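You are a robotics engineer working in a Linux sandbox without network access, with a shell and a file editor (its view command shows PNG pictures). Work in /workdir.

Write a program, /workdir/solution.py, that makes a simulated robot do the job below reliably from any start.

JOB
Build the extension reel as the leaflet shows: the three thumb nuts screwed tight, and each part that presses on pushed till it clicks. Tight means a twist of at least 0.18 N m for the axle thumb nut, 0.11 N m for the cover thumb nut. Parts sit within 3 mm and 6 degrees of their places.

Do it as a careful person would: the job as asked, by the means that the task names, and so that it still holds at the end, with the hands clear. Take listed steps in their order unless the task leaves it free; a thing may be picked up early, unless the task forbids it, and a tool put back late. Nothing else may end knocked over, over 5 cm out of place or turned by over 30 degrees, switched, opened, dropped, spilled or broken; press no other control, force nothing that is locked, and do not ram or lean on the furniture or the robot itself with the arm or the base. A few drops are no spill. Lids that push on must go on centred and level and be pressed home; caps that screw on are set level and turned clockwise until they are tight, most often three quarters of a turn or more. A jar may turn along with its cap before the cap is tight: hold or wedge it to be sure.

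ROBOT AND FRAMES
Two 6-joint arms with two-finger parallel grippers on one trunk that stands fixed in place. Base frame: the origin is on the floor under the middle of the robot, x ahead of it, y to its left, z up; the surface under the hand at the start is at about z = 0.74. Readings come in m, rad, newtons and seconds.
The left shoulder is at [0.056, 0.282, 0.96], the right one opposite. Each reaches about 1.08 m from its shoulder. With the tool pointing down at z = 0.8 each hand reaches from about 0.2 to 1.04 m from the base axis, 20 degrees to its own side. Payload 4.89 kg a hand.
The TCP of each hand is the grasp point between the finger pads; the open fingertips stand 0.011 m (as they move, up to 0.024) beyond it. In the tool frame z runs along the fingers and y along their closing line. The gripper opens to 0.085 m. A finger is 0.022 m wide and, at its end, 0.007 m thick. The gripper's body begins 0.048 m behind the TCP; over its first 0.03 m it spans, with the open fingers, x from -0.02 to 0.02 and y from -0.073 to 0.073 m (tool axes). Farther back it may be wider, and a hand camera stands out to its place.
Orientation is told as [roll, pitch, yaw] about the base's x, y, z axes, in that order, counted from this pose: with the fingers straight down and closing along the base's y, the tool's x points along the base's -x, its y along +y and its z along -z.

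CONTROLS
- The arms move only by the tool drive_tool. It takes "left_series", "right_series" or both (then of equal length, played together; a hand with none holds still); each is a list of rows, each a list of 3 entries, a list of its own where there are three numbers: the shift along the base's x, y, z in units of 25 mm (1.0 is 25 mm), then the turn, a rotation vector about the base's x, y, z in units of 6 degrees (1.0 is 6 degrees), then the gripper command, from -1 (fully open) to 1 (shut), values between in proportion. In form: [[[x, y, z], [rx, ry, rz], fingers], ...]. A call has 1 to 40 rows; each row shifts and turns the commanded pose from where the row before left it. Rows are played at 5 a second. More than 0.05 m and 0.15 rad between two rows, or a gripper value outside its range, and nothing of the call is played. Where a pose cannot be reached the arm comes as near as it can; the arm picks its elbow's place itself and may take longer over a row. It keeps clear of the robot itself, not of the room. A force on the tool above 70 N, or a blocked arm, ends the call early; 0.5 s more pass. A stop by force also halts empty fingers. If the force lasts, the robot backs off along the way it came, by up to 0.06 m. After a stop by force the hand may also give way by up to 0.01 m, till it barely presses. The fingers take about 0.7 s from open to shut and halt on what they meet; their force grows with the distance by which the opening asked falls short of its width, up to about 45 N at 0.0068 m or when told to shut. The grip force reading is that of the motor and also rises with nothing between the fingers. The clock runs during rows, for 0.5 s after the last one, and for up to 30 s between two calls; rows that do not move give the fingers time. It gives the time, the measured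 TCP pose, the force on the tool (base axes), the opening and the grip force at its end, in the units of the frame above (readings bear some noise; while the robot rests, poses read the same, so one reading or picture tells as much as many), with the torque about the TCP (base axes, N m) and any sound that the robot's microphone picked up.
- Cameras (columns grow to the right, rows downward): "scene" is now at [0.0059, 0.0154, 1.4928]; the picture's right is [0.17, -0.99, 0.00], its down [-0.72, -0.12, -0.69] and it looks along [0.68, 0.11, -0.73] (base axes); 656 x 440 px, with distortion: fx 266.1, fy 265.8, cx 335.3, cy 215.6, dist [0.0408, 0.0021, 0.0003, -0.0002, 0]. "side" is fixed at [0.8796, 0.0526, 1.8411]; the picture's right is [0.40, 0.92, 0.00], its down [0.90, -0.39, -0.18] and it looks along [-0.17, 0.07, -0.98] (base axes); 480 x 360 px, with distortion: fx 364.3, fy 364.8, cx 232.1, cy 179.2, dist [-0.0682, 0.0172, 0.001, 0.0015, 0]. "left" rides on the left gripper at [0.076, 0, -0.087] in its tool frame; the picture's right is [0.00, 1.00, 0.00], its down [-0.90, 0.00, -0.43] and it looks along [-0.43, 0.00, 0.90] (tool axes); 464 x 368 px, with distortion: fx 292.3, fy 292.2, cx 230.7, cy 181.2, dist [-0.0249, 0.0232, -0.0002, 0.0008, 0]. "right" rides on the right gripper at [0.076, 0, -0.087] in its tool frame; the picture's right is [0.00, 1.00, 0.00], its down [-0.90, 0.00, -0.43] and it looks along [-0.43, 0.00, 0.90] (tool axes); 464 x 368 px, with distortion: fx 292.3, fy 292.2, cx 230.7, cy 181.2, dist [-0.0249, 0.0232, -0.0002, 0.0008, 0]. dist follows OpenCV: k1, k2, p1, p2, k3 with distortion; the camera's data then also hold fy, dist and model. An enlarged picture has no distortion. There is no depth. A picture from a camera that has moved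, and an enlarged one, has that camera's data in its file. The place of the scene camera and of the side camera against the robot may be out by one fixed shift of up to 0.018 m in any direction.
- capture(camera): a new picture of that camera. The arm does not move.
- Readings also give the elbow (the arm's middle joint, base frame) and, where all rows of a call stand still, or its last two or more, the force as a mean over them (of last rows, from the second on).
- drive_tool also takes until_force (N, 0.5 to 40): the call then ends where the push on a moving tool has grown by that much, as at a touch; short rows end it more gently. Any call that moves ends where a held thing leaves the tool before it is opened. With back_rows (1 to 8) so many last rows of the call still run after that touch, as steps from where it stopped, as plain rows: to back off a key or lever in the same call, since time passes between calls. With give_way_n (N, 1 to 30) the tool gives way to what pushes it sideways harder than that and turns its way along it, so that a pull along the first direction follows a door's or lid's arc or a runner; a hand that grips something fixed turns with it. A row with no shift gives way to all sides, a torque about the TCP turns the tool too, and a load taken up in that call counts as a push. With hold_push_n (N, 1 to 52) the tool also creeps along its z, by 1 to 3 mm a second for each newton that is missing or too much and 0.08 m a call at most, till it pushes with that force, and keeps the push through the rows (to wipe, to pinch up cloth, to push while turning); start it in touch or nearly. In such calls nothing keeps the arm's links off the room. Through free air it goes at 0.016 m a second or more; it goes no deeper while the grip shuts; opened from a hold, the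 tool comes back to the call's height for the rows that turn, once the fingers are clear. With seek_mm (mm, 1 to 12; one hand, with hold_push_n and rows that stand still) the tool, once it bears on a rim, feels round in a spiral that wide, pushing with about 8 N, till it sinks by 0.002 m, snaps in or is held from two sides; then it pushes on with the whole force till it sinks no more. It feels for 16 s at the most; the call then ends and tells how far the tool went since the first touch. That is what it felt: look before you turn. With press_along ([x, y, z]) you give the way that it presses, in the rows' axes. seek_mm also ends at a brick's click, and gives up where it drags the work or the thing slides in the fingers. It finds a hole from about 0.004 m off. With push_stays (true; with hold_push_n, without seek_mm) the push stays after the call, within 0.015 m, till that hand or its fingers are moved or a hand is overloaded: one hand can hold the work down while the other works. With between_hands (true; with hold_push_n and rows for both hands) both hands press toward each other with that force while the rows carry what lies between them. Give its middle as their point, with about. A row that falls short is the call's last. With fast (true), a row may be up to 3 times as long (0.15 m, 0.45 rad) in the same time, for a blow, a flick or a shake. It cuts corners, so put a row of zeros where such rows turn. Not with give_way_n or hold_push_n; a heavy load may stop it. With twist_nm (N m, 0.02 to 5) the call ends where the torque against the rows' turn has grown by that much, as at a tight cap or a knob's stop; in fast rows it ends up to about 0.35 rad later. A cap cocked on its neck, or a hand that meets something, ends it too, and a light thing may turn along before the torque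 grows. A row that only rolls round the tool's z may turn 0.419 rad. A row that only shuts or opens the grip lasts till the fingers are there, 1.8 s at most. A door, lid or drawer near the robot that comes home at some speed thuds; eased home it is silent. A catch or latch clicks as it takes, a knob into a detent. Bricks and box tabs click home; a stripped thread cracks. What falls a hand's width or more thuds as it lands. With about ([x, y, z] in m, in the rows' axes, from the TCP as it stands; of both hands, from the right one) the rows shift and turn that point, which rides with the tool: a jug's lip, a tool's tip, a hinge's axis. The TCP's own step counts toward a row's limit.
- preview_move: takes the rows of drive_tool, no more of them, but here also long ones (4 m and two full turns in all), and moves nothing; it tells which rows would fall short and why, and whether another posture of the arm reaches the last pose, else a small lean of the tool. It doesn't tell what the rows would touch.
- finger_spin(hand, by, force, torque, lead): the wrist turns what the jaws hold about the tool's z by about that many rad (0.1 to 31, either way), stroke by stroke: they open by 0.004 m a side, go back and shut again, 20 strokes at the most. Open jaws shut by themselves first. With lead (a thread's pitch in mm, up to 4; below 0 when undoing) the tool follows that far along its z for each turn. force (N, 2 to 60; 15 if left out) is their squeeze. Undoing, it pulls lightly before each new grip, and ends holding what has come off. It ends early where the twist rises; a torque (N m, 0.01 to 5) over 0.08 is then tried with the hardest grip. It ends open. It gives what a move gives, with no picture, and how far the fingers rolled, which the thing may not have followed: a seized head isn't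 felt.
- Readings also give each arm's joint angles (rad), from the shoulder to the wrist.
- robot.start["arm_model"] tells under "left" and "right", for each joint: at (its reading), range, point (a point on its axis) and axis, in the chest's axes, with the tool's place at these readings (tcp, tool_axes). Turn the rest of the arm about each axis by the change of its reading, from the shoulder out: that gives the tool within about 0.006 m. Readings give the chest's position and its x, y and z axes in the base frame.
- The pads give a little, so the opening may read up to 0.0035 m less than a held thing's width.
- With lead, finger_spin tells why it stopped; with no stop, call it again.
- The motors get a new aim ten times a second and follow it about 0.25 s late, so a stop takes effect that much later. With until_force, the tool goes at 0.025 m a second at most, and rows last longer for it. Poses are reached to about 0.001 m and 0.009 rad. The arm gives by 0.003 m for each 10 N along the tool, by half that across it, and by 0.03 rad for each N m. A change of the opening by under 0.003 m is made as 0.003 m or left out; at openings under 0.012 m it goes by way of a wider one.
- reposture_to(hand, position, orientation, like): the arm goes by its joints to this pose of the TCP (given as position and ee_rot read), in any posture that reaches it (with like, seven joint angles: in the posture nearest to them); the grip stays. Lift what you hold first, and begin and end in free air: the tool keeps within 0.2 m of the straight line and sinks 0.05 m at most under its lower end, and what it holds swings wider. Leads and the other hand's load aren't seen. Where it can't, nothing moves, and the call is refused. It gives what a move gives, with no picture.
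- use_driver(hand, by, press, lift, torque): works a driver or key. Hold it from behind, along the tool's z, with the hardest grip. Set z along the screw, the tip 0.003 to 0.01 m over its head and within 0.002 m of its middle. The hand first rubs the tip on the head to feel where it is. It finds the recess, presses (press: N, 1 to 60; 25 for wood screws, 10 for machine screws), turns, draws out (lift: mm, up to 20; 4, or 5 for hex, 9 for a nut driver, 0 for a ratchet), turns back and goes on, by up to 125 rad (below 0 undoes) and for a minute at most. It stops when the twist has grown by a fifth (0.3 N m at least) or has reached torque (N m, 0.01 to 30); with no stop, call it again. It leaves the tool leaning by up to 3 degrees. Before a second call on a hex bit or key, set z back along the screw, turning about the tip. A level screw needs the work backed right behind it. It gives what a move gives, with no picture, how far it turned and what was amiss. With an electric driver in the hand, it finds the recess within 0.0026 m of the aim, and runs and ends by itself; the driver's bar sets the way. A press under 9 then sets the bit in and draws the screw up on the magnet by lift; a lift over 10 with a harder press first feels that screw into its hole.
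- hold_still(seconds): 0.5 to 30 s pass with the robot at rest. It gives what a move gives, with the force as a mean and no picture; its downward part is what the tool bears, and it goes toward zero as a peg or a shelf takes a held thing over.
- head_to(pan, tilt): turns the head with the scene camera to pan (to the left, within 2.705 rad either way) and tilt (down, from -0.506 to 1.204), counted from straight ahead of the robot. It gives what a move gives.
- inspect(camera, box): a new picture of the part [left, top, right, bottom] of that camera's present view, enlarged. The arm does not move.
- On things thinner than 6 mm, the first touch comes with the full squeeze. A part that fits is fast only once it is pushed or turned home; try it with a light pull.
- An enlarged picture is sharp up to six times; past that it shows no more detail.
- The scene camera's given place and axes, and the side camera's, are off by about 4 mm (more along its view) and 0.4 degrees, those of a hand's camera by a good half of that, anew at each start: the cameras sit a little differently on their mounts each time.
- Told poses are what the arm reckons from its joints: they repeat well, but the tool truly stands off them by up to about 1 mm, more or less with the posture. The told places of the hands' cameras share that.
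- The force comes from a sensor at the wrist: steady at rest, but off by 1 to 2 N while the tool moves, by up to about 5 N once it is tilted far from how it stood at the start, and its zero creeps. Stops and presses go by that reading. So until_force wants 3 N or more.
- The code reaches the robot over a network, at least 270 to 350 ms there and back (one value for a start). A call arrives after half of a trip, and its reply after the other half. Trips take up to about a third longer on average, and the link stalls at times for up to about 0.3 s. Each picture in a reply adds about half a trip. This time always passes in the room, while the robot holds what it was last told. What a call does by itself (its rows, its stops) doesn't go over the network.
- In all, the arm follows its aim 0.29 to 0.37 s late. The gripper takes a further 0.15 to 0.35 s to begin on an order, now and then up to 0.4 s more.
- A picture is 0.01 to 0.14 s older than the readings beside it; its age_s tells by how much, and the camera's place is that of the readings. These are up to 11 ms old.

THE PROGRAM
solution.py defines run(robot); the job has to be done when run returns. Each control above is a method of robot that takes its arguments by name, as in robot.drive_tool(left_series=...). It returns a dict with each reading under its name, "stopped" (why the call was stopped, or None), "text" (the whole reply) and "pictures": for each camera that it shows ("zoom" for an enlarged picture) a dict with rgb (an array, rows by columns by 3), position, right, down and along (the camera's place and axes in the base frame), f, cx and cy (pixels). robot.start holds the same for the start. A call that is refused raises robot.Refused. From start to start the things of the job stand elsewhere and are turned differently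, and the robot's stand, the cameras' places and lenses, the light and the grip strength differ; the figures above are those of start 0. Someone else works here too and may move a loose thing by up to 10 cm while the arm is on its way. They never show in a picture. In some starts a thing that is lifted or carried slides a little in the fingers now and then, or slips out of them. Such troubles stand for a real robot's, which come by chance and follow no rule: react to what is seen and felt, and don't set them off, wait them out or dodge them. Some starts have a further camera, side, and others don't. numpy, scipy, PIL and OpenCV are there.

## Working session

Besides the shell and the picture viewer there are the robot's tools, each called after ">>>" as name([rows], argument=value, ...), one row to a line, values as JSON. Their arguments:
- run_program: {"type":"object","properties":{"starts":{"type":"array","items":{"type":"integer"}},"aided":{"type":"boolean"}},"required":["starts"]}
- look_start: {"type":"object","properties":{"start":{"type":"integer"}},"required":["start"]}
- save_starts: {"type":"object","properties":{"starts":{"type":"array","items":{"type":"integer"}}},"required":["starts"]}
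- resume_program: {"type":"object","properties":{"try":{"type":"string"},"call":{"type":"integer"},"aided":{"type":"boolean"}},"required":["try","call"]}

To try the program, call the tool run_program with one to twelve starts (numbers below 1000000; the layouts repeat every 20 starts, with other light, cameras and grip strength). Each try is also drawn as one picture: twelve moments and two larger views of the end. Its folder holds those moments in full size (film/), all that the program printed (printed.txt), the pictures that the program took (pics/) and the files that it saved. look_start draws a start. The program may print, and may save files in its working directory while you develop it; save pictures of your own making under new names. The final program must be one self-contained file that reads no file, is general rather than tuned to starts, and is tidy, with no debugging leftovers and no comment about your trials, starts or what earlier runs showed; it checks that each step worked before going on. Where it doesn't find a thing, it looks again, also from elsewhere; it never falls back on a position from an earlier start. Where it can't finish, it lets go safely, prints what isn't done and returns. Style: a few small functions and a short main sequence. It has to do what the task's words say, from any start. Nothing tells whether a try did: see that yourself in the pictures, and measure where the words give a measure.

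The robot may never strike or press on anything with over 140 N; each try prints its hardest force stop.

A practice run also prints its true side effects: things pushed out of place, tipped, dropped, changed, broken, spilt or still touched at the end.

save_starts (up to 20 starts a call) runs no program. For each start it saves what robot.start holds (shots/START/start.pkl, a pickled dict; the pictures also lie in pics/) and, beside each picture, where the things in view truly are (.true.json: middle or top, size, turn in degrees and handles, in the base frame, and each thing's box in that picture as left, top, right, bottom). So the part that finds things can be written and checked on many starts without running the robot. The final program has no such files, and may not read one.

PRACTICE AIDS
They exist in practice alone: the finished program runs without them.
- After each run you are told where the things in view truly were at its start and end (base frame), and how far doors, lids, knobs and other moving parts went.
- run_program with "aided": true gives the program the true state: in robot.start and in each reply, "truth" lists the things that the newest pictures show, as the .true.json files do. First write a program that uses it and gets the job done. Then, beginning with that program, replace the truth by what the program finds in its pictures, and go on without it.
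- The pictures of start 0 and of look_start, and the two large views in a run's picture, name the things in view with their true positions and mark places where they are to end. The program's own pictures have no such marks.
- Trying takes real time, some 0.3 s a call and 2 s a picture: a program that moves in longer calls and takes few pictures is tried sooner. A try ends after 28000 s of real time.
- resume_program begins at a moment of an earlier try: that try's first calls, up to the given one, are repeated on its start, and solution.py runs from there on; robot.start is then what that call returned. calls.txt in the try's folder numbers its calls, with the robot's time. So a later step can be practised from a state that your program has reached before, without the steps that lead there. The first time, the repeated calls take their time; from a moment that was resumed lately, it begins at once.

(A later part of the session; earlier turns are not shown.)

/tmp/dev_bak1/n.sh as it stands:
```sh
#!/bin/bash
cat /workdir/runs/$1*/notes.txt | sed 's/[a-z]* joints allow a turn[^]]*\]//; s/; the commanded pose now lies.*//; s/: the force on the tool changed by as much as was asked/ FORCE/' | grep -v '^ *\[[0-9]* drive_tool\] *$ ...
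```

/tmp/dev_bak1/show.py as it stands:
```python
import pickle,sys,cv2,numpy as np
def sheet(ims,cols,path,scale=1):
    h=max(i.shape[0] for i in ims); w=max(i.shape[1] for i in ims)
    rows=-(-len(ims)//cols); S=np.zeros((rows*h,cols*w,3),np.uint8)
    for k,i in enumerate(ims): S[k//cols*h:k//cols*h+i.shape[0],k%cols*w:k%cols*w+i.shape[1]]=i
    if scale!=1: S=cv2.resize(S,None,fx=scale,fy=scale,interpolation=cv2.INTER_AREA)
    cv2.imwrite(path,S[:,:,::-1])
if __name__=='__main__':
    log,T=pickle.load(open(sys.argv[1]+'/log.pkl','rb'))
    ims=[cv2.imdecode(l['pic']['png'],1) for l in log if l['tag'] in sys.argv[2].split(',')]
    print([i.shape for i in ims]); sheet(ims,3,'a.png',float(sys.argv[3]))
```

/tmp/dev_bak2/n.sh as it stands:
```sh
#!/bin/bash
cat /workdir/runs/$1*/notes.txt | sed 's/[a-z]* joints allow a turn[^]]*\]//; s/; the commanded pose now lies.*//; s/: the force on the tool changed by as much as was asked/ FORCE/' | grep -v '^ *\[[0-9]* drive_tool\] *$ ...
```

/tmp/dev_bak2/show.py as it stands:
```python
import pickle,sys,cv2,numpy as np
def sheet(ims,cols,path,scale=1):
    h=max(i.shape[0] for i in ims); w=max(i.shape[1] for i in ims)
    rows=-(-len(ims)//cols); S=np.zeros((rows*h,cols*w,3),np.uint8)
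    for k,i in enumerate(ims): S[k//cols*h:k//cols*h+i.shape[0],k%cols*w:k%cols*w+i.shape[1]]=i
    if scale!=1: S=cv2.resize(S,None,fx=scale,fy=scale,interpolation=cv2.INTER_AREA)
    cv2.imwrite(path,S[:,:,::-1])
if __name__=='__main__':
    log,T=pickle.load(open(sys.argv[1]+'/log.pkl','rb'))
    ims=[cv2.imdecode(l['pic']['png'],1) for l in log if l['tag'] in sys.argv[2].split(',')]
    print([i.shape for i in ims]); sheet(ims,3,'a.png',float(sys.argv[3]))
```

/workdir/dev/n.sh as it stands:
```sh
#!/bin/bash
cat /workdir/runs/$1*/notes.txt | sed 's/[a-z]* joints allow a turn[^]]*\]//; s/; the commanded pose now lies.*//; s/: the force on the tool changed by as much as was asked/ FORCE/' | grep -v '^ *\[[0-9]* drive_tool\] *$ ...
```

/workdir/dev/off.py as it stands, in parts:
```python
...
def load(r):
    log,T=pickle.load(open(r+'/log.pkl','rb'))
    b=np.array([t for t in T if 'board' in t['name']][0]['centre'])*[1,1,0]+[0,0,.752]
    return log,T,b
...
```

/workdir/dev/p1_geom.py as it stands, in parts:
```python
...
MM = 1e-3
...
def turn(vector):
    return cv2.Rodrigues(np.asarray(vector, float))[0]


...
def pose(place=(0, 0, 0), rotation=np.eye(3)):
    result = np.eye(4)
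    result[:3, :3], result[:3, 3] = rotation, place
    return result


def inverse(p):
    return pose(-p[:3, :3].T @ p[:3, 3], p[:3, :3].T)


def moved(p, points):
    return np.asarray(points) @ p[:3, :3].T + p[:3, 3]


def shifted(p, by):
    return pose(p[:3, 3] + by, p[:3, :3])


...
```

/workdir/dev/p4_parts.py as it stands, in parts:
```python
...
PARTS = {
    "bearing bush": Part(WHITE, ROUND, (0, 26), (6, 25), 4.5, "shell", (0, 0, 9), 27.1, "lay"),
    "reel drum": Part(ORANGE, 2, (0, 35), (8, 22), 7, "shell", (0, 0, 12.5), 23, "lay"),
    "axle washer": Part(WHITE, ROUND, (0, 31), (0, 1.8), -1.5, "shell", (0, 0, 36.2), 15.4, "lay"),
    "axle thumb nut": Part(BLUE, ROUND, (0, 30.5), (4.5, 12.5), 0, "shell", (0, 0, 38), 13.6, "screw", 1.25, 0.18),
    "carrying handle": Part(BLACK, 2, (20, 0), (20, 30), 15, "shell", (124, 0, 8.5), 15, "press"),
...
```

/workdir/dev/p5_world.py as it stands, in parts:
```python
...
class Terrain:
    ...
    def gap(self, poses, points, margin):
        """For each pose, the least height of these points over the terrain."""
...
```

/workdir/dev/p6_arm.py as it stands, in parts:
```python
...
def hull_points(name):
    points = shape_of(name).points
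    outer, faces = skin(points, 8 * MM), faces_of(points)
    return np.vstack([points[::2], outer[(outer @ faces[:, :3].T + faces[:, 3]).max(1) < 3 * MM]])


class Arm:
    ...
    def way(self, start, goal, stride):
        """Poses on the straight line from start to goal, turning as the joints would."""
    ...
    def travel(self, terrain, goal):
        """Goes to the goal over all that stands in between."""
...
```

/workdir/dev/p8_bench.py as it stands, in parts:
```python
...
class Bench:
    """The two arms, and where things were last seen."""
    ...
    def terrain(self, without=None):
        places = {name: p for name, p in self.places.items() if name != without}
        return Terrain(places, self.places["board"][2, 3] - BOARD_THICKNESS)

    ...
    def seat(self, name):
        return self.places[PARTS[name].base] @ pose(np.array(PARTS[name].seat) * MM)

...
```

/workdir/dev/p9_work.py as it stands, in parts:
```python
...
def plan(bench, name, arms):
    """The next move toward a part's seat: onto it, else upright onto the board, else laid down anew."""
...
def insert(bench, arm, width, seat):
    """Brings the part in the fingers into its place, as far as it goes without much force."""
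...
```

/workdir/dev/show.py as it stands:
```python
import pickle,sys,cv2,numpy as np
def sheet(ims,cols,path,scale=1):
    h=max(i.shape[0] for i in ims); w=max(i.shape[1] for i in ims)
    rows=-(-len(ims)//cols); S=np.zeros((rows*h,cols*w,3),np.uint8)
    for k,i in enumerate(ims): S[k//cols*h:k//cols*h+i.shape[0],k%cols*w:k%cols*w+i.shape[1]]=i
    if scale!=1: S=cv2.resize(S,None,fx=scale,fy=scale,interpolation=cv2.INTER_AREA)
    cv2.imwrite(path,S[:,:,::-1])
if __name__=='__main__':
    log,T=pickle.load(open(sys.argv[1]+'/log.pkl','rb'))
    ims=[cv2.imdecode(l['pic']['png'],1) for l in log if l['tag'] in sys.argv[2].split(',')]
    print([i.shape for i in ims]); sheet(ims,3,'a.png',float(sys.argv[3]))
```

```bash
cd /workdir; dev/n.sh 015_start22 220 | grep -v 'pregrasp\|FORCE$'
```

```text
247 0s standing axle thumb nut [-0.13  0.02  7.6 ] [ 0.01 -0.   -2.47]
247 0s KEPT axle thumb nut in
253 549s follow shell [0.18 0.02 0.01] 0.02 (0.80 504.17)
253 549s measure axle thumb nut left [0.15 0.   0.12] tilt 0.00 (0.71 284.99)
253 549s standing axle thumb nut [-0.16  0.    7.71] [ 0.01 -0.   -2.7 ]
   [259 finger_spin] fingers rolled: 20.42 | strokes: 7
259 637s spun [-0.72 -0.09 32.57] 45.10
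   [260 finger_spin] fingers rolled: 15.708 | strokes: 6
260 710s spun [-0.42  0.81 30.37] 45.10
   [261 finger_spin] fingers rolled: 1.379 | strokes: 3 | stopped: the twist at the wrist rose to the torque asked for
261 736s spun [-0.62  0.91 30.67] 45.10
263 740s   shut 30.80 [-1.  -0.5  1.4] [ 0.04 -0.14 -0.01] 0.00
265 743s   twist 42.58 0.38 821.21 [-2.6  0.5  9.4]
266 745s   twist 40.58 0.45 821.21 [-2.7  0.8  9.2]
267 746s   twist 38.23 0.43 821.21 [-3.4  1.5 10.9]
268 748s   twist 35.82 0.43 821.11 [-3.4  1.3  9.5]
269 749s   twist 33.59 0.46 821.01 [-3.4  1.3  9. ]
270 750s   twist 31.30 0.39 820.81 [-2.1  1.4  7.8]
271 752s   twist 28.60 0.33 820.61 [-2.6  1.2  9.2]
272 753s   twist 26.31 0.18 820.51 [-1.1  1.3  8.5]
273 755s   twist 23.91 0.27 820.31 [-2.9  1.8 10.7]
274 756s   twist 21.79 0.43 820.21 [ 1.  -0.2  8.4]
275 758s   twist 19.84 0.41 820.31 [-0.1  0.2  9.5]
276 759s   twist 17.49 0.44 820.21 [-1.4  0.9 10.7]
277 760s   twist 15.08 0.47 820.11 [-0.5  0.2  8.5]
278 762s   twist 12.73 0.44 820.01 [-3.8  1.7 11. ]
279 763s   twist 10.73 0.44 820.01 [0.4 0.3 7.6]
280 765s   twist 8.49 0.47 819.91 [-2.8  0.2  9.7]
281 766s   twist 6.20 0.46 819.51 [-0.9  0.4  9.8]
282 768s   twist 3.51 0.37 819.31 [-3.7  1.2 10.8]
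283 769s   twist 1.33 0.33 819.21 [-0.4  0.3  8.4]
284 770s   twist -1.07 0.27 819.01 [ 0.5  1.6 10.3]
290 783s find_again shell [-0. -0.  0.] 0.00
290 783s find_again shell [0.01 0.46 0.  ] 3.00
290 783s follow shell [-0.12  0.11 -0.39] 0.03 (0.67 459.13)
294 792s find_again reel drum [-0.  -0.5  0. ] -13.00
294 792s follow reel drum [-0.09  0.08  0.29] -0.49 (0.81 1100.93)
300 806s follow shell [-0.18  0.51  0.32] 0.13 (0.82 415.18)
300 806s measure axle thumb nut left [-0.26  0.52  0.51] tilt 0.00 (0.78 330.99)
300 806s standing axle thumb nut [-0.08  0.    0.18] [ 0.01  0.   -0.44]
300 806s KEPT axle thumb nut
300 806s real 572.19
300 806s standing carrying handle [-230.4  -327.36   -7.01] [ 0.01  0.   -3.38]
307 823s follow shell [-1.66  1.19  0.22] 0.00 (0.82 1135.98)
311 834s measure carrying handle right [0.14 0.2  0.58] tilt 0.00 (0.80 316.43)
311 834s PLAN carrying handle right seat seat 1.03 lean 0.00 pick 0.00 tips [-0.  -4.5 19.5]
316 844s grip carrying handle 20.00 20.00 29.4 [-0.1  0.5  0.1]
319 854s hold [ 0.15 -0.11  0.12] [-0.04 -0.14  0.28] (0.68 111.08) 20.00
321 859s   at [ 0.04 -0.05  0.9 ] [-0.5 -0.6  1.2]
321 859s   at [ 0.04 -0.05  0.9 ] [-0.5 -0.6  1.2]
322 861s   press 8 806.14 [-2.7 -1.5  7.6] False
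323 863s   press 12 806.04 [-4.1 -2.1 11.2] False
SOUND {'stopped': None, 'time_s': 865.6, ", 'heard': 'snap'}
   [324 drive_tool]  | heard: snap
324 866s   press 16 804.94 [-4.4 -2.3 14.9] False
325 868s   press 20 804.94 [-6.1 -2.8 20.5] False
325 868s   at [ 0.06  0.15 -0.6 ] [-6.1 -2.8 20.5]
327 872s standing carrying handle [ 0.06  0.15 -0.6 ] [-0.07  0.01  0.14]
327 872s KEPT carrying handle in
333 882s follow shell [ 0.52  0.27 -0.82] 0.03 (0.69 649.35)
333 882s measure carrying handle right [ 0.17 -0.19 -0.27] tilt 0.00 (0.68 219.42)
333 882s standing carrying handle [-0.29 -0.38 -0.04] [ 0.02  0.   -0.01]
338 896s   press 15 820.82 [-3.8 -1.6 14.7] False
339 899s   press 20 820.82 [-4.8 -2.1 20.1] False
340 901s   press 25 820.82 [-6.2 -3.  25.6] False
341 903s   press 30 820.82 [-7.2 -3.2 29.2] False
342 905s   press 35 820.72 [-8.2 -3.8 34.6] False
343 908s   press 40 820.72 [-9.7 -4.  39.8] False
344 910s   press 45 820.82 [-8.  -4.1 44.7] False
345 912s   press 52 820.72 [-9.3 -2.9 51.7] False
352 923s follow shell [0.67 0.12 0.33] 0.10 (0.69 645.15)
352 923s measure carrying handle right [0.52 0.73 0.42] tilt 0.00 (0.69 226.80)
352 923s standing carrying handle [-0.43  0.02  0.04] [ 0.02  0.   -0.03]
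352 923s KEPT carrying handle
352 923s real 753.08
352 923s standing lead guide [281.75 345.47 -13.96] [-58.49  74.48  54.12]
357 943s measure lead guide left [-0.25  0.29 -0.21] tilt 89.95 (0.73 298.05)
357 943s PLAN lead guide left stand stand 3.96 lean 67.50 pick 22.45 tips [ 0.  0. 33.]
362 959s grip lead guide 22.00 21.90 29.7 [-0.4 -0.6  1.4]
365 968s hold [ 0.25 -0.32  0.21] [0.51 0.14 0.23] (0.70 136.49) 21.90
367 973s set down [-0.01  0.23 -0.77]
369 977s standing lead guide [131.97 182.3   -8.98] [ 0.05  0.01 64.35]
374 992s follow shell [-0.57 -0.69 -0.44] -0.11 (0.65 477.56)
378 1002s measure lead guide right [-2.25  0.14 -0.12] tilt 0.00 (0.64 240.32)
378 1002s PLAN lead guide right seat seat 0.57 lean 0.00 pick 0.00 tips [-3.   0.  19.5]
383 1015s grip lead guide 22.00 21.90 29.7 [-0.5  0.2 -0.8]
386 1019s hold [-0.35  0.7  -0.25] [ 0.07  0.29 -0.08] (0.73 139.20) 21.90
389 1026s   at [ 0.01 -0.18 -3.49] [-0.4 -0.4 -0.4]
389 1026s   at [ 0.01 -0.18 -3.49] [-0.4 -0.4 -0.4]
390 1028s   press 8 794.85 [-1.4 -1.4  7.5] False
391 1031s   press 12 794.85 [-2.3 -1.6 12. ] False
392 1033s   press 16 794.85 [-1.4 -2.2 16.1] False
393 1035s   press 20 794.85 [-2.5 -3.2 21.2] False
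393 1035s   at [ 0.8   0.1  -8.48] [-2.5 -3.2 21.2]
395 1039s standing lead guide [ 0.8   0.1  -8.48] [-0.11 -0.13 -0.06]
395 1039s KEPT lead guide in
401 1049s follow shell [ 1.02 -2.13  1.76] -1.17 (0.13 -177.31)
401 1049s measure lead guide right [-0.72 -0.14  0.81] tilt 0.00 (0.80 153.34)
401 1049s standing lead guide [ 0.08 -0.04 -7.67] [ 0.02  0.   -0.1 ]
405 1061s   press 15 816.62 [-2.7 -2.1 13.6] False
406 1063s   press 20 816.52 [-2.9 -3.  20.1] False
407 1065s   press 25 816.62 [-3.8 -3.6 24.4] False
408 1068s   press 30 816.52 [-4.8 -3.9 31.2] False
409 1070s   press 35 816.52 [-5.2 -4.9 35.4] False
410 1072s   press 40 816.52 [-5.8 -5.  40. ] False
411 1074s   press 45 816.52 [-6.1 -5.5 44.2] False
412 1076s   press 52 816.52 [-6.6 -7.2 53. ] False
419 1088s follow shell [ 1.07 -3.59 -3.21] 0.24 (0.16 -137.39)
419 1088s measure lead guide right [ 0.38  0.15 -0.45] tilt 0.00 (0.72 165.13)
419 1088s standing lead guide [ 0.46  0.1  -8.12] [ 0.02  0.   -0.5 ]
419 1088s KEPT lead guide
419 1088s real 1012.47
423 1097s find_again shell [  0.35 -32.13   0.  ] 12.00
423 1097s find_again shell [ 0.05 -6.17  0.  ] 1.00
423 1097s follow shell [ 0.07 -2.32 -0.26] 1.41 (0.70 361.38)
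427 1106s find_again reel drum [-0.5  1.   0. ] 14.00
427 1106s follow reel drum [ 0.19 -0.39  0.84] -0.42 (0.82 1095.81)
427 1106s ALIGN reel drum 18.77
437 1131s find_again shell [ 0. -0.  0.] 0.00
437 1131s find_again shell [ 0. -1.  0.] 0.00
437 1131s follow shell [-0.    0.41 -0.7 ] 0.12 (0.65 378.74)
441 1140s find_again reel drum [0. 1. 0.] 19.00
441 1140s follow reel drum [-0.08 -0.36  0.48] -0.25 (0.82 1095.99)
441 1140s ALIGN reel drum 0.14
441 1140s standing drum cover [  44.56 -186.67  -53.72] [  0.     0.   -17.52]
447 1154s follow reel drum [ 0.16 -0.31  0.07] 0.30 (0.85 1375.39)
451 1163s measure drum cover right [0.34 0.2  0.1 ] tilt 0.00 (0.81 852.79)
451 1163s PLAN drum cover right seat seat 0.12 lean 0.00 pick 0.00 tips [0.  0.  7.5]
456 1172s grip drum cover 54.20 54.80 31.5 [-0.1 -1.5  1.3]
459 1177s hold [-0.11 -0.1  -0.13] [-0.07 -0.01 -0.1 ] (0.77 451.59) 54.80
463 1184s   at [-0.24 -0.22 16.16] [-0.3 -0.5 -0.1]
   [464 drive_tool]  | the right tool went since the first touch: [0.0025, 0.0007, -0.0001]
464 1202s   at [ 2.47  0.62 16.06] [-1.5  1.5  5.8]
464 1202s TROUBLE the drum cover does not go into its place
469 1216s standing drum cover [-86.94 237.08 -53.44] [ 0.32 -0.15 -0.1 ]
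475 1226s follow reel drum [-0.38  5.78 -2.25] -0.57 (0.33 173.68)
479 1236s find_again shell [-10.2   10.69   0.  ] -4.00
479 1236s find_again shell [8.09 0.65 0.  ] 2.00
479 1236s follow shell [-0.73  0.07 -0.53] 0.15 (0.67 394.36)
483 1245s find_again reel drum [1.  0.5 0. ] -3.00
483 1245s follow reel drum [-0.14 -0.18  0.55] -0.28 (0.82 1098.18)
489 1259s follow reel drum [ 0.02  0.27 -0.03] 0.23 (0.85 1368.57)
493 1268s measure drum cover right [-0.35  0.13 -0.23] tilt 0.00 (0.83 878.58)
493 1268s PLAN drum cover right seat seat 0.12 lean 0.00 pick 0.00 tips [0.  0.  7.5]
498 1278s grip drum cover 54.20 54.80 30.5 [-0.7 -1.1  0.6]
501 1284s hold [0.12 0.33 0.08] [-0.05 -0.14  0.05] (0.77 453.90) 54.80
506 1295s   at [-0.24 -0.53  0.35] [-0.4 -0.5 -0.2]
506 1295s   at [-0.24 -0.53  0.35] [-0.4 -0.5 -0.2]
506 1295s   at [-0.24 -0.53  0.35] [-0.4 -0.5 -0.2]
508 1299s standing drum cover [-0.24 -0.53  0.35] [-0.01 -0.09 -0.08]
508 1299s KEPT drum cover in
514 1306s follow reel drum [ 0.21 -0.16 -0.24] -0.15 (0.55 56.12)
514 1306s measure drum cover right [-0.   -0.07 -0.11] tilt 0.00 (0.82 850.34)
514 1306s standing drum cover [-0.46 -0.45  0.48] [0.01 0.   0.2 ]
514 1306s KEPT drum cover
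514 1306s real 1301.77
514 1306s standing cover thumb nut 1 [  63.05 -358.28  -58.51] [0.01 0.   3.05]
518 1318s follow reel drum [-0.29  0.13  0.04] 0.00 (0.81 107.81)
522 1329s measure cover thumb nut 1 right [0.27 0.05 0.48] tilt 0.00 (0.84 482.68)
522 1329s PLAN cover thumb nut 1 right seat seat 0.10 lean 0.00 pick 0.00 tips [ 0.  0. 12.]
527 1340s grip cover thumb nut 1 19.90 19.70 29.8 [ 0.1 -1.  -0.6]
530 1348s hold [ 0.16 -0.02  0.14] [-0.42 -0.13 -0.02] (0.76 241.08) 19.70
535 1358s   at [0.11 0.21 5.31] [ 0.1 -1.1  0.1]
535 1358s   at [0.11 0.21 5.31] [ 0.1 -1.1  0.1]
537 1361s standing cover thumb nut 1 [0.11 0.21 5.31] [0.06 0.11 0.05]
537 1361s KEPT cover thumb nut 1 in
543 1372s follow reel drum [0. 0. 0.] 0.00 (0.00 0.00)
543 1372s measure cover thumb nut 1 right [-0.02 -0.53  0.6 ] tilt 0.00 (0.86 502.74)
543 1372s standing cover thumb nut 1 [ 0.09 -0.31  5.9 ] [ 0.01  0.   -1.16]
   [547 finger_spin] fingers rolled: 16.406 | strokes: 6
547 1447s spun [ 0.2  -0.76 41.98] 30.00
   [548 finger_spin] fingers rolled: 15.708 | strokes: 6
548 1510s spun [ 0.3  -0.46 38.58] 30.80
   [549 finger_spin] fingers rolled: 5.288 | strokes: 4 | stopped: the twist at the wrist rose to the torque asked for
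549 1546s spun [ 0.3  -2.46 37.88] 30.50
551 1550s   shut 20.00 [ 0.2 -0.7 -0.2] [0.12 0.   0.05] 0.06
553 1553s   twist 22.91 0.13 847.74 [-1.9 -1.9  8.6]
554 1554s   twist 20.85 0.13 847.74 [-0.9 -2.3 10.4]
555 1556s   twist 18.56 0.15 847.74 [-0.3 -1.5 10.7]
556 1557s   twist 16.26 0.17 847.74 [-0.2 -2.   8.5]
557 1559s   twist 14.03 0.20 847.54 [-0.8 -1.7 10.7]
558 1560s   twist 11.62 0.14 847.44 [-0.4 -4.7  8.7]
559 1562s   twist 9.33 0.17 847.24 [-0.6 -3.9 10.3]
560 1563s   twist 6.93 0.16 847.14 [ 0.3 -3.4  8.1]
561 1564s   twist 4.75 0.11 846.94 [-0.5 -4.7 10.4]
562 1566s   twist 2.46 0.08 846.84 [-0.4 -4.1 10.2]
563 1567s   twist 0.22 0.08 846.64 [-0.4 -4.4  9.5]
564 1569s   twist -2.30 0.15 846.44 [-0.6 -4.2  9.7]
565 1570s   twist -4.36 0.19 846.44 [ 0.2 -3.6 10.2]
566 1572s   twist -6.48 0.22 846.34 [-0.8 -4.7 10.8]
567 1573s   twist -9.06 0.26 846.34 [-0.3 -4.5  8.7]
568 1574s   twist -11.07 0.28 846.24 [-0.8 -4.2 10.7]
569 1576s   twist -13.47 0.30 846.14 [-0.5 -4.4 11.1]
570 1577s   twist -15.76 0.34 846.14 [-0.7 -4.3 10.1]
576 1590s find_again shell [-5.87 -5.7  -0.  ] 40.00
576 1590s find_again shell [ 9.61 11.13  0.  ] -10.00
576 1590s follow shell [ 0.53  2.46 -0.11] 0.55 (0.13 -19.65)
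576 1590s TROUBLE the reel is not to be seen
578 1594s standing cover thumb nut 1 [-3.65 -5.74  5.9 ] [ 0.01  0.   -1.16]
578 1594s KEPT cover thumb nut 1 in
584 1604s follow reel drum [1.   0.57 0.  ] 0.07 (0.50 12.04)
584 1604s measure cover thumb nut 1 right [-0.36 -2.8  -4.83] tilt 0.00 (0.89 498.73)
584 1604s standing cover thumb nut 1 [-4.99 -9.18  1.07] [ 0.01  0.   -2.48]
588 1617s follow reel drum [ 0.7  -3.14  0.19] -0.79 (0.63 24.69)
594 1626s follow reel drum [ 0.22 -0.63  0.04] -0.16 (0.66 18.89)
594 1626s measure cover thumb nut 1 right [-0.03  0.18  0.02] tilt 0.00 (0.88 509.43)
594 1626s PLAN cover thumb nut 1 right seat seat 0.10 lean 0.00 pick 0.00 tips [ 0.  0. 12.]
599 1639s grip cover thumb nut 1 19.90 20.00 29.5 [ 0.1 -1.2 -0.2]
602 1642s hold [0.66 0.13 0.46] [-0.07 -0.11  0.04] (0.51 133.18) 19.70
604 1647s   at [-0.25 -0.43  2.64] [ 0.1 -0.8 -3.9]
604 1647s   at [-0.25 -0.43  2.64] [ 0.1 -0.8 -3.9]
606 1651s standing cover thumb nut 1 [-0.25 -0.43  2.64] [ 0.01 -0.12  0.16]
606 1651s KEPT cover thumb nut 1 in
612 1662s follow reel drum [0. 0. 0.] 0.00 (0.00 0.00)
612 1662s measure cover thumb nut 1 right [ 2.41  0.46 -1.83] tilt 0.00 (0.86 494.57)
612 1662s standing cover thumb nut 1 [2.16 0.03 0.81] [0.01 0.   1.4 ]
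   [618 finger_spin] fingers rolled: 0.017 | strokes: 2 | stopped: the twist at the wrist rose to the torque asked for
618 1691s spun [ 2.11 -0.35 38.29] 29.70
620 1694s   shut 19.70 [ 0.1 -0.8 -0.8] [ 0.14 -0.05  0.06] 0.06
622 1697s   twist -108.71 0.23 848.48 [ 0.7 -3.3 10.8]
623 1699s   twist -111.24 0.24 848.38 [ 0.1 -3.1  8.8]
624 1700s   twist -113.13 0.29 848.28 [-0.2 -3.7 10.4]
625 1702s   twist -115.65 0.29 848.18 [ 0.3 -3.1 10.2]
626 1703s   twist -118.17 0.25 847.98 [ 0.1 -3.8 10.7]
627 1704s   twist -120.57 0.15 847.88 [ 3.1 -3.2  8.6]
628 1706s   twist -122.35 0.25 847.88 [ 3.1 -2.9  8.3]
629 1707s   twist -125.04 0.22 847.68 [ 3.3 -3.7 10.4]
630 1709s   twist -127.45 0.18 847.58 [ 3.4 -3.5  8.4]
631 1710s   twist -129.91 0.16 847.38 [ 3.2 -3.4  8.4]
632 1712s   twist -131.86 0.13 847.08 [ 3.1 -3.5  9.7]
633 1713s   twist -134.44 0.09 846.88 [ 4.  -1.3 10. ]
634 1714s   twist -136.62 0.07 846.78 [ 3.2 -3.5  8.5]
635 1716s   twist -139.02 0.17 846.58 [ 2.6 -3.5 10.2]
636 1717s   twist -141.26 0.22 846.28 [ 3.8 -1.3 10.2]
637 1718s   twist -143.32 0.26 846.28 [ 3.7 -3.8  8.8]
638 1720s   twist -145.38 0.30 846.18 [ 3.3 -3.9  9. ]
639 1721s   twist -147.96 0.33 845.98 [ 3.6 -4.7  8.7]
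640 1723s   twist -150.25 0.28 845.78 [ 2.4 -4.9 11. ]
641 1724s   twist -152.37 0.27 845.68 [ 3.2 -4.3  8.3]
647 1736s find_again shell [1.69 8.68 0.  ] 12.00
647 1736s find_again shell [-1. -3.  0.] 0.00
647 1736s follow shell [-2.91  2.1  -1.19] 0.89 (0.23 -6.75)
647 1736s TROUBLE the reel is not to be seen
649 1741s standing cover thumb nut 1 [ 1.47 -5.65  0.81] [0.01 0.   1.4 ]
649 1741s KEPT cover thumb nut 1 in
655 1751s follow reel drum [0. 0. 0.] 0.00 (0.00 0.00)
655 1751s measure cover thumb nut 1 right [-0.06 -3.42  0.08] tilt 0.00 (0.87 500.28)
655 1751s standing cover thumb nut 1 [ 1.42 -9.07  0.89] [ 0.01  0.   -2.02]
660 1767s follow reel drum [ 0.14 -2.02  0.11] -0.49 (0.11 0.19)
664 1777s find_again shell [-3.63  4.11  0.  ] -32.00
664 1777s find_again shell [-7.21  8.59  0.  ] 10.00
664 1777s follow shell [-2.91 -1.09 -0.41] 0.30 (0.06 -82.34)
664 1777s TROUBLE the reel is not to be seen
666 1781s standing cover thumb nut 1 [ 12.26 -21.77   0.89] [ 0.01  0.   -2.02]
670 1792s follow reel drum [ 0.97 -3.07  0.17] -0.77 (0.02 -37.37)
674 1802s find_again shell [119.78  10.48   0.  ] -4.00
674 1802s find_again shell [4.1  0.41 0.  ] 0.00
674 1802s follow shell [0. 0. 0.] 0.00 (0.00 0.00)
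674 1802s TROUBLE the reel is not to be seen
676 1805s standing cover thumb nut 1 [-111.62  -32.66    0.89] [ 0.01  0.   -2.02]
676 1805s TROUBLE the left arm found no free way
678 1810s standing cover thumb nut 1 [-111.62  -32.66    0.89] [ 0.01  0.   -2.02]
678 1810s TROUBLE the left arm found no free way
```

```bash
cd /workdir; cat dev/snaps.py; ls runs/015_start22 | head -80 | tr '\n' ' '; python3 dev/snaps.py 015_start22 370 490 0.7
```

```text
import sys,glob,cv2
sys.path.insert(0,'/workdir/dev')
from show import sheet
r=glob.glob('/workdir/runs/'+sys.argv[1]+'*')[0]
lo,hi=(int(sys.argv[2]),int(sys.argv[3])) if len(sys.argv)>3 else (0,99999)
fs=[f for f in sorted(glob.glob(r+'/s_*.jpg')) if lo<=int(f.split('/')[-1].split('_')[1])<=hi]
sheet([cv2.imread(f)[:,:,::-1] for f in fs],min(4,len(fs)),'/workdir/a.png',float(sys.argv[4]) if len(sys.argv)>4 else 0.8); print(len(fs))
calls.txt film film.png notes.txt pics printed.txt s_0253_000.jpg s_0253_001.jpg s_0290_002.jpg s_0294_003.jpg s_0300_004.jpg s_0300_005.jpg s_0307_006.jpg s_0311_007.jpg s_0319_008.jpg s_0333_009.jpg s_0333_010.jpg s_0352_011.jpg s_0352_012.jpg s_0357_013.jpg s_0365_014.jpg s_0374_015.jpg s_0378_016.jpg s_0386_017.jpg s_0401_018.jpg s_0401_019.jpg s_0419_020.jpg s_0419_021.jpg s_0423_022.jpg s_0427_023.jpg s_0437_024.jpg s_0441_025.jpg s_0447_026.jpg s_0451_027.jpg s_0459_028.jpg s_0475_029.jpg s_0479_030.jpg s_0483_031.jpg s_0489_032.jpg s_0493_033.jpg s_0501_034.jpg s_0514_035.jpg s_0514_036.jpg s_0518_037.jpg s_0522_038.jpg s_0530_039.jpg s_0543_040.jpg s_0543_041.jpg s_0576_042.jpg s_0584_043.jpg s_0584_044.jpg s_0588_045.jpg s_0594_046.jpg s_0594_047.jpg s_0602_048.jpg s_0612_049.jpg s_0612_050.jpg s_0647_051.jpg s_0655_052.jpg s_0655_053.jpg s_0660_054.jpg s_0664_055.jpg s_0670_056.jpg s_0674_057.jpg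 solution.py state_247.pkl state_300.pkl state_327.pkl state_352.pkl state_395.pkl state_419.pkl state_508.pkl state_514.pkl state_537.pkl state_578.pkl state_606.pkl state_649.pkl 18
```

View /workdir/a.png

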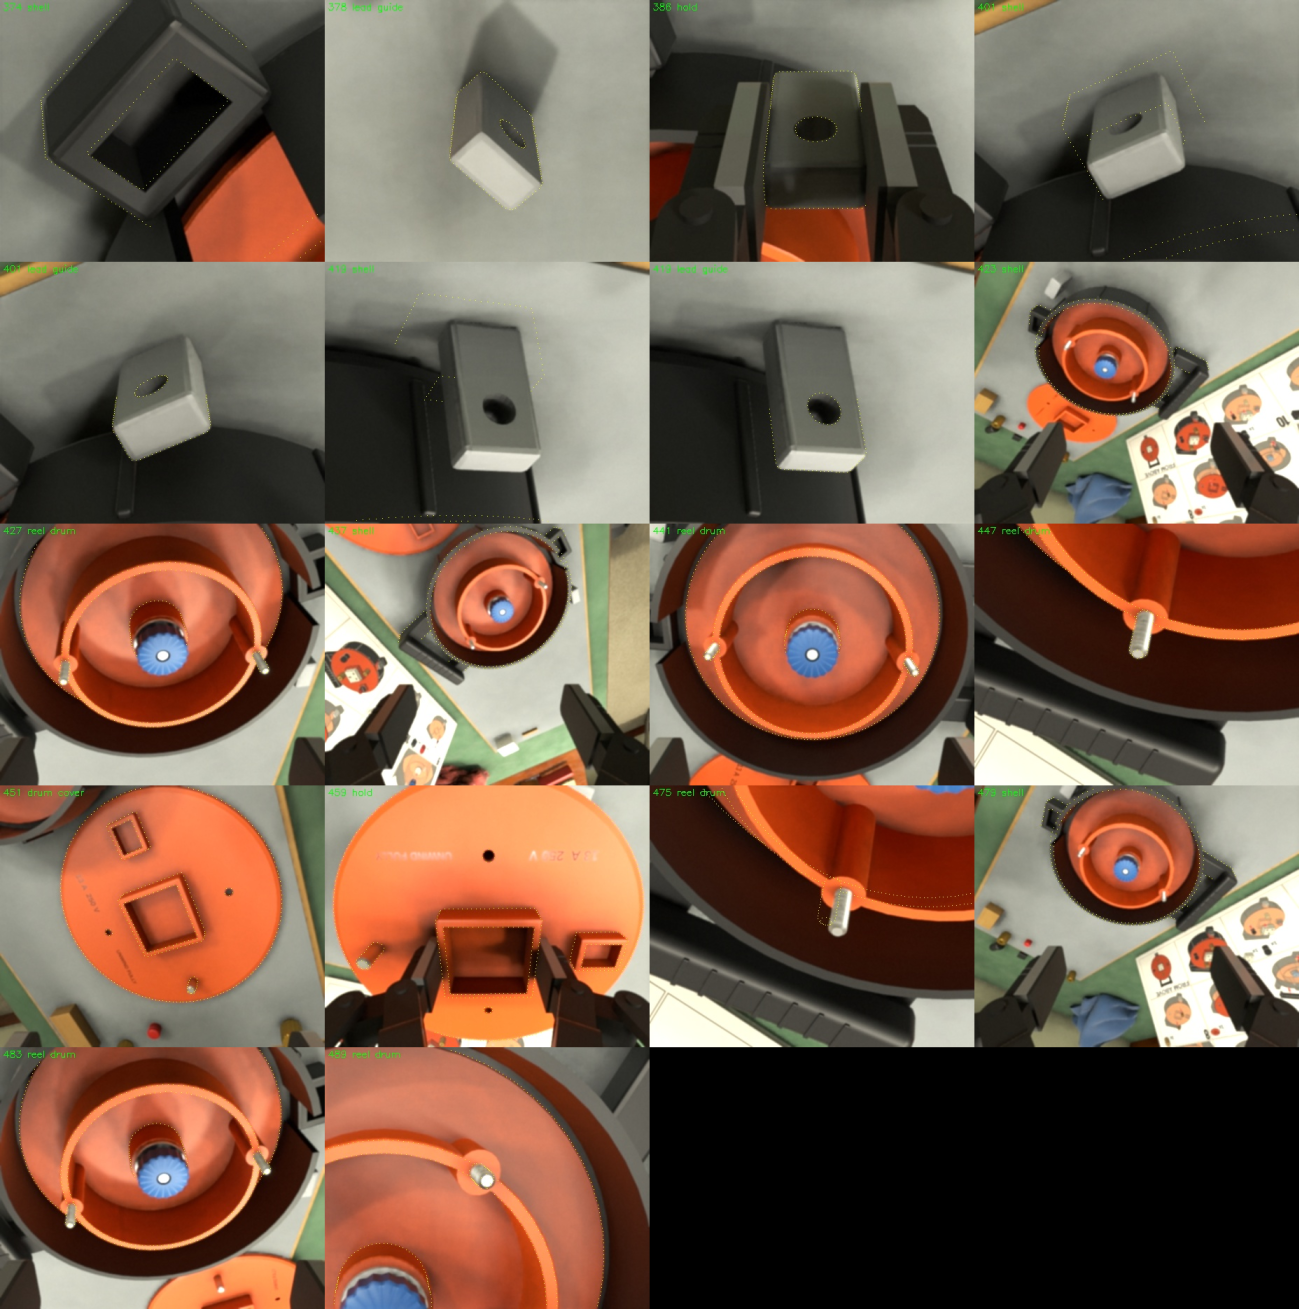

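```bash
cd /workdir; wc -l runs/015_start22/calls.txt; sed -n '128,146p' runs/015_start22/calls.txt | cut -c1-330; ls runs/015_start22/film runs/015_start22/pics | head -30 | tr '\n' ' '; cat runs/015_start22/printed.txt | head -20
```

```text
680 runs/015_start22/calls.txt
128 290.3 s inspect
129 295.0 s drive_tool
130 295.4 s inspect
131 301.5 s drive_tool
132 301.9 s inspect
133 304.8 s drive_tool
134 305.1 s inspect
135 306.7 s drive_tool
136 309.2 s drive_tool
137 310.9 s drive_tool
138 312.7 s drive_tool
139 318.3 s drive_tool
140 318.7 s inspect
141 320.3 s drive_tool
142 322.1 s drive_tool
143 323.9 s drive_tool
144 325.7 s drive_tool
145 327.6 s drive_tool
146 329.5 s drive_tool
runs/015_start22/film: 00_0s.png 01_54s.png 02_98s.png 03_165s.png 04_241s.png 05_376s.png 06_521s.png 07_883s.png 08_1035s.png 09_1284s.png 10_1547s.png 11_1815s.png  runs/015_start22/pics: 287_zoom.json 287_zoom.png 288_left.json 288_left.png 289_right.json 289_right.png 290_scene.json 290_scene.png 292_zoom.json 292_zoom.png 293_zoom.json 293_zoom.png 295_zoom.json 295_zoom.png 296_zoom.json Trying again: the drum cover does not go into its place.
Trying again: the reel is not to be seen.
Trying again: the reel is not to be seen.
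Trying again: the reel is not to be seen.
Trying again: the reel is not to be seen.
Trying again: the left arm found no free way.
Trying again: the left arm found no free way.
Traceback (most recent call last):
  File "solution.py", line 1576, in run
    persist(bench, advance, name); bench.fitted.append(name); keep(bench, name); note('real', time.time() - t0)
    ~~~~~~~^^^^^^^^^^^^^^^^^^^^^^
  File "solution.py", line 1515, in persist
    raise Trouble("it did not work in eight attempts")
<run_path>.Trouble: it did not work in eight attempts
```

View /workdir/runs/015_start22/film.png

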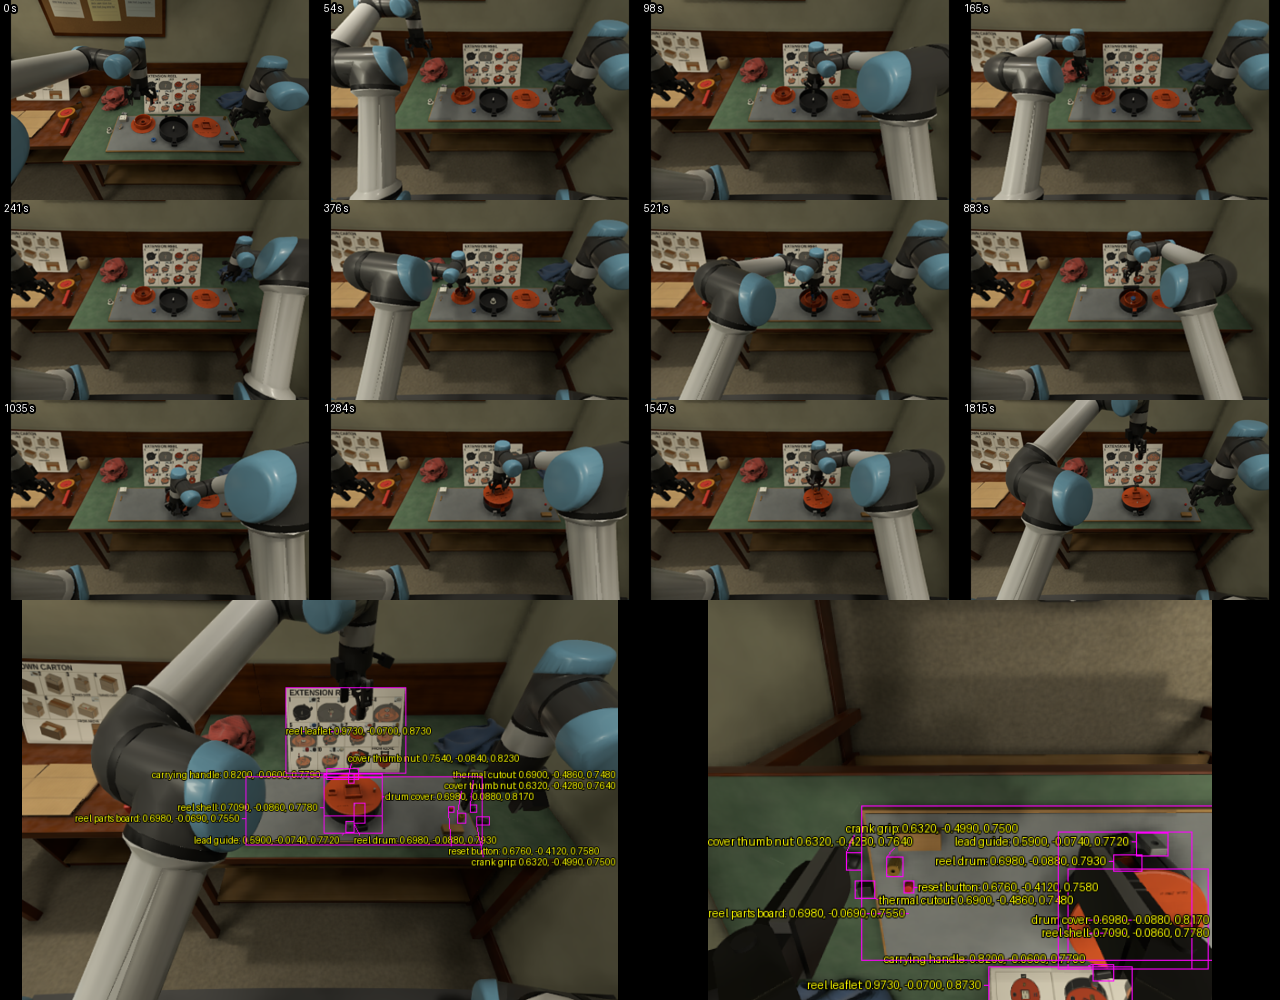

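```bash
cd /workdir; cat dev/off.py; cat > dev/t10.py <<'EOF'
import sys; sys.path.insert(0,'/workdir/dev')
from off import *
import pickle
class R:
    start=pickle.load(open('/workdir/shots/2/start.pkl','rb'))
b=Bench(R)
for st,name,off in (('state_352','lead guide',[131.97,182.3,-8.98]),('state_419','drum cover',None)):
    b.places,_,_,b.fitted=pickle.load(open('/workdir/runs/015_start22/%s.pkl'%st,'rb'))
    if off: b.places[name]=pose(b.seat(name)[:3,3]+np.array(off)*MM,turn(Z*1.12))
    else:
        ch=pose([0.0005,-0.0406,0]); 
        for k in b.fitted: b.places[k]=ch@b.places[k]
    arm=b.arms[1]; mv,kind=plan(b,name,[arm])
    h=shifted(mv.start@mv.grip,0.05*Z); arm.load=name; arm.held=inverse(mv.grip); del b.places[name]
    Arm.hand=property(lambda s:h); Arm.width=property(lambda s:mv.width); arm.opening=mv.width-8*MM
    def move(*goals):
        ps=np.array([p for a,c in zip([h,*goals],goals) for p in arm.way(a,c,0.002)])
        print(name,kind,'legs',len(goals),'least true gap of the load (mm): %.1f'%(b.terrain().gap(ps,moved(arm.held,hull_points(name)),0).min()*1e3))
    arm.move=move
    arm.travel(b.terrain(),shifted(mv.target,(PARTS[name].entry+25)*MM*Z)@mv.grip)
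EOF
OMP_NUM_THREADS=1 python3 dev/t10.py
```

```text
import pickle,sys,time,glob
sys.path.insert(0,'/workdir/dev')
from show import sheet
exec(''.join(open(f).read() for f in sorted(glob.glob('/workdir/dev/p[1-6]_*.py'))))
np.set_printoptions(precision=2,suppress=True,linewidth=200)
RUNS=sorted(glob.glob('/workdir/runs/00[67]_start*'),key=lambda r:r[-2:])
def load(r):
    log,T=pickle.load(open(r+'/log.pkl','rb'))
    b=np.array([t for t in T if 'board' in t['name']][0]['centre'])*[1,1,0]+[0,0,.752]
    return log,T,b
def mk(l,mount=np.eye(4),width=.085):
    p=dict(l['pic']); p['rgb']=cv2.imdecode(p['png'],1); v=View(p,mount); v.rgb=p['rgb']
    if l['side']!='scene':
        v.hand=v.told@inverse(CAMERA); v.screens=[faces_of(moved(v.hand,b)) for b in gripper_boxes(width)[:6]]
    return v
def draw(v,items,im=None,z=1):
    im=(v.rgb if im is None else im).copy()
    if z!=1: im=cv2.resize(im,None,fx=z,fy=z,interpolation=cv2.INTER_CUBIC)
    for sh,p in items:
        for x,y in v.outline(sh,p,4)[1]: im[int(round((y+.5)*z-.5)),int(round((x+.5)*z-.5))]=(255,255,0) 
    return imTraceback (most recent call last):
  File "/workdir/dev/t10.py", line 6, in <module>
    b=Bench(R)
      ^^^^^
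NameError: name 'Bench' is not defined
```

```bash
cd /workdir; sed -i 's/p\[1-6\]_/p[1-9]_/' dev/off.py; cat >> dev/off.py <<'EOF'

def note(*a): pass
def snap(*a): pass
def keep(*a): pass
EOF
OMP_NUM_THREADS=1 python3 dev/t10.py
```

```text
lead guide seat legs 1 least true gap of the load (mm): -6.0
drum cover seat legs 1 least true gap of the load (mm): -2.1
```

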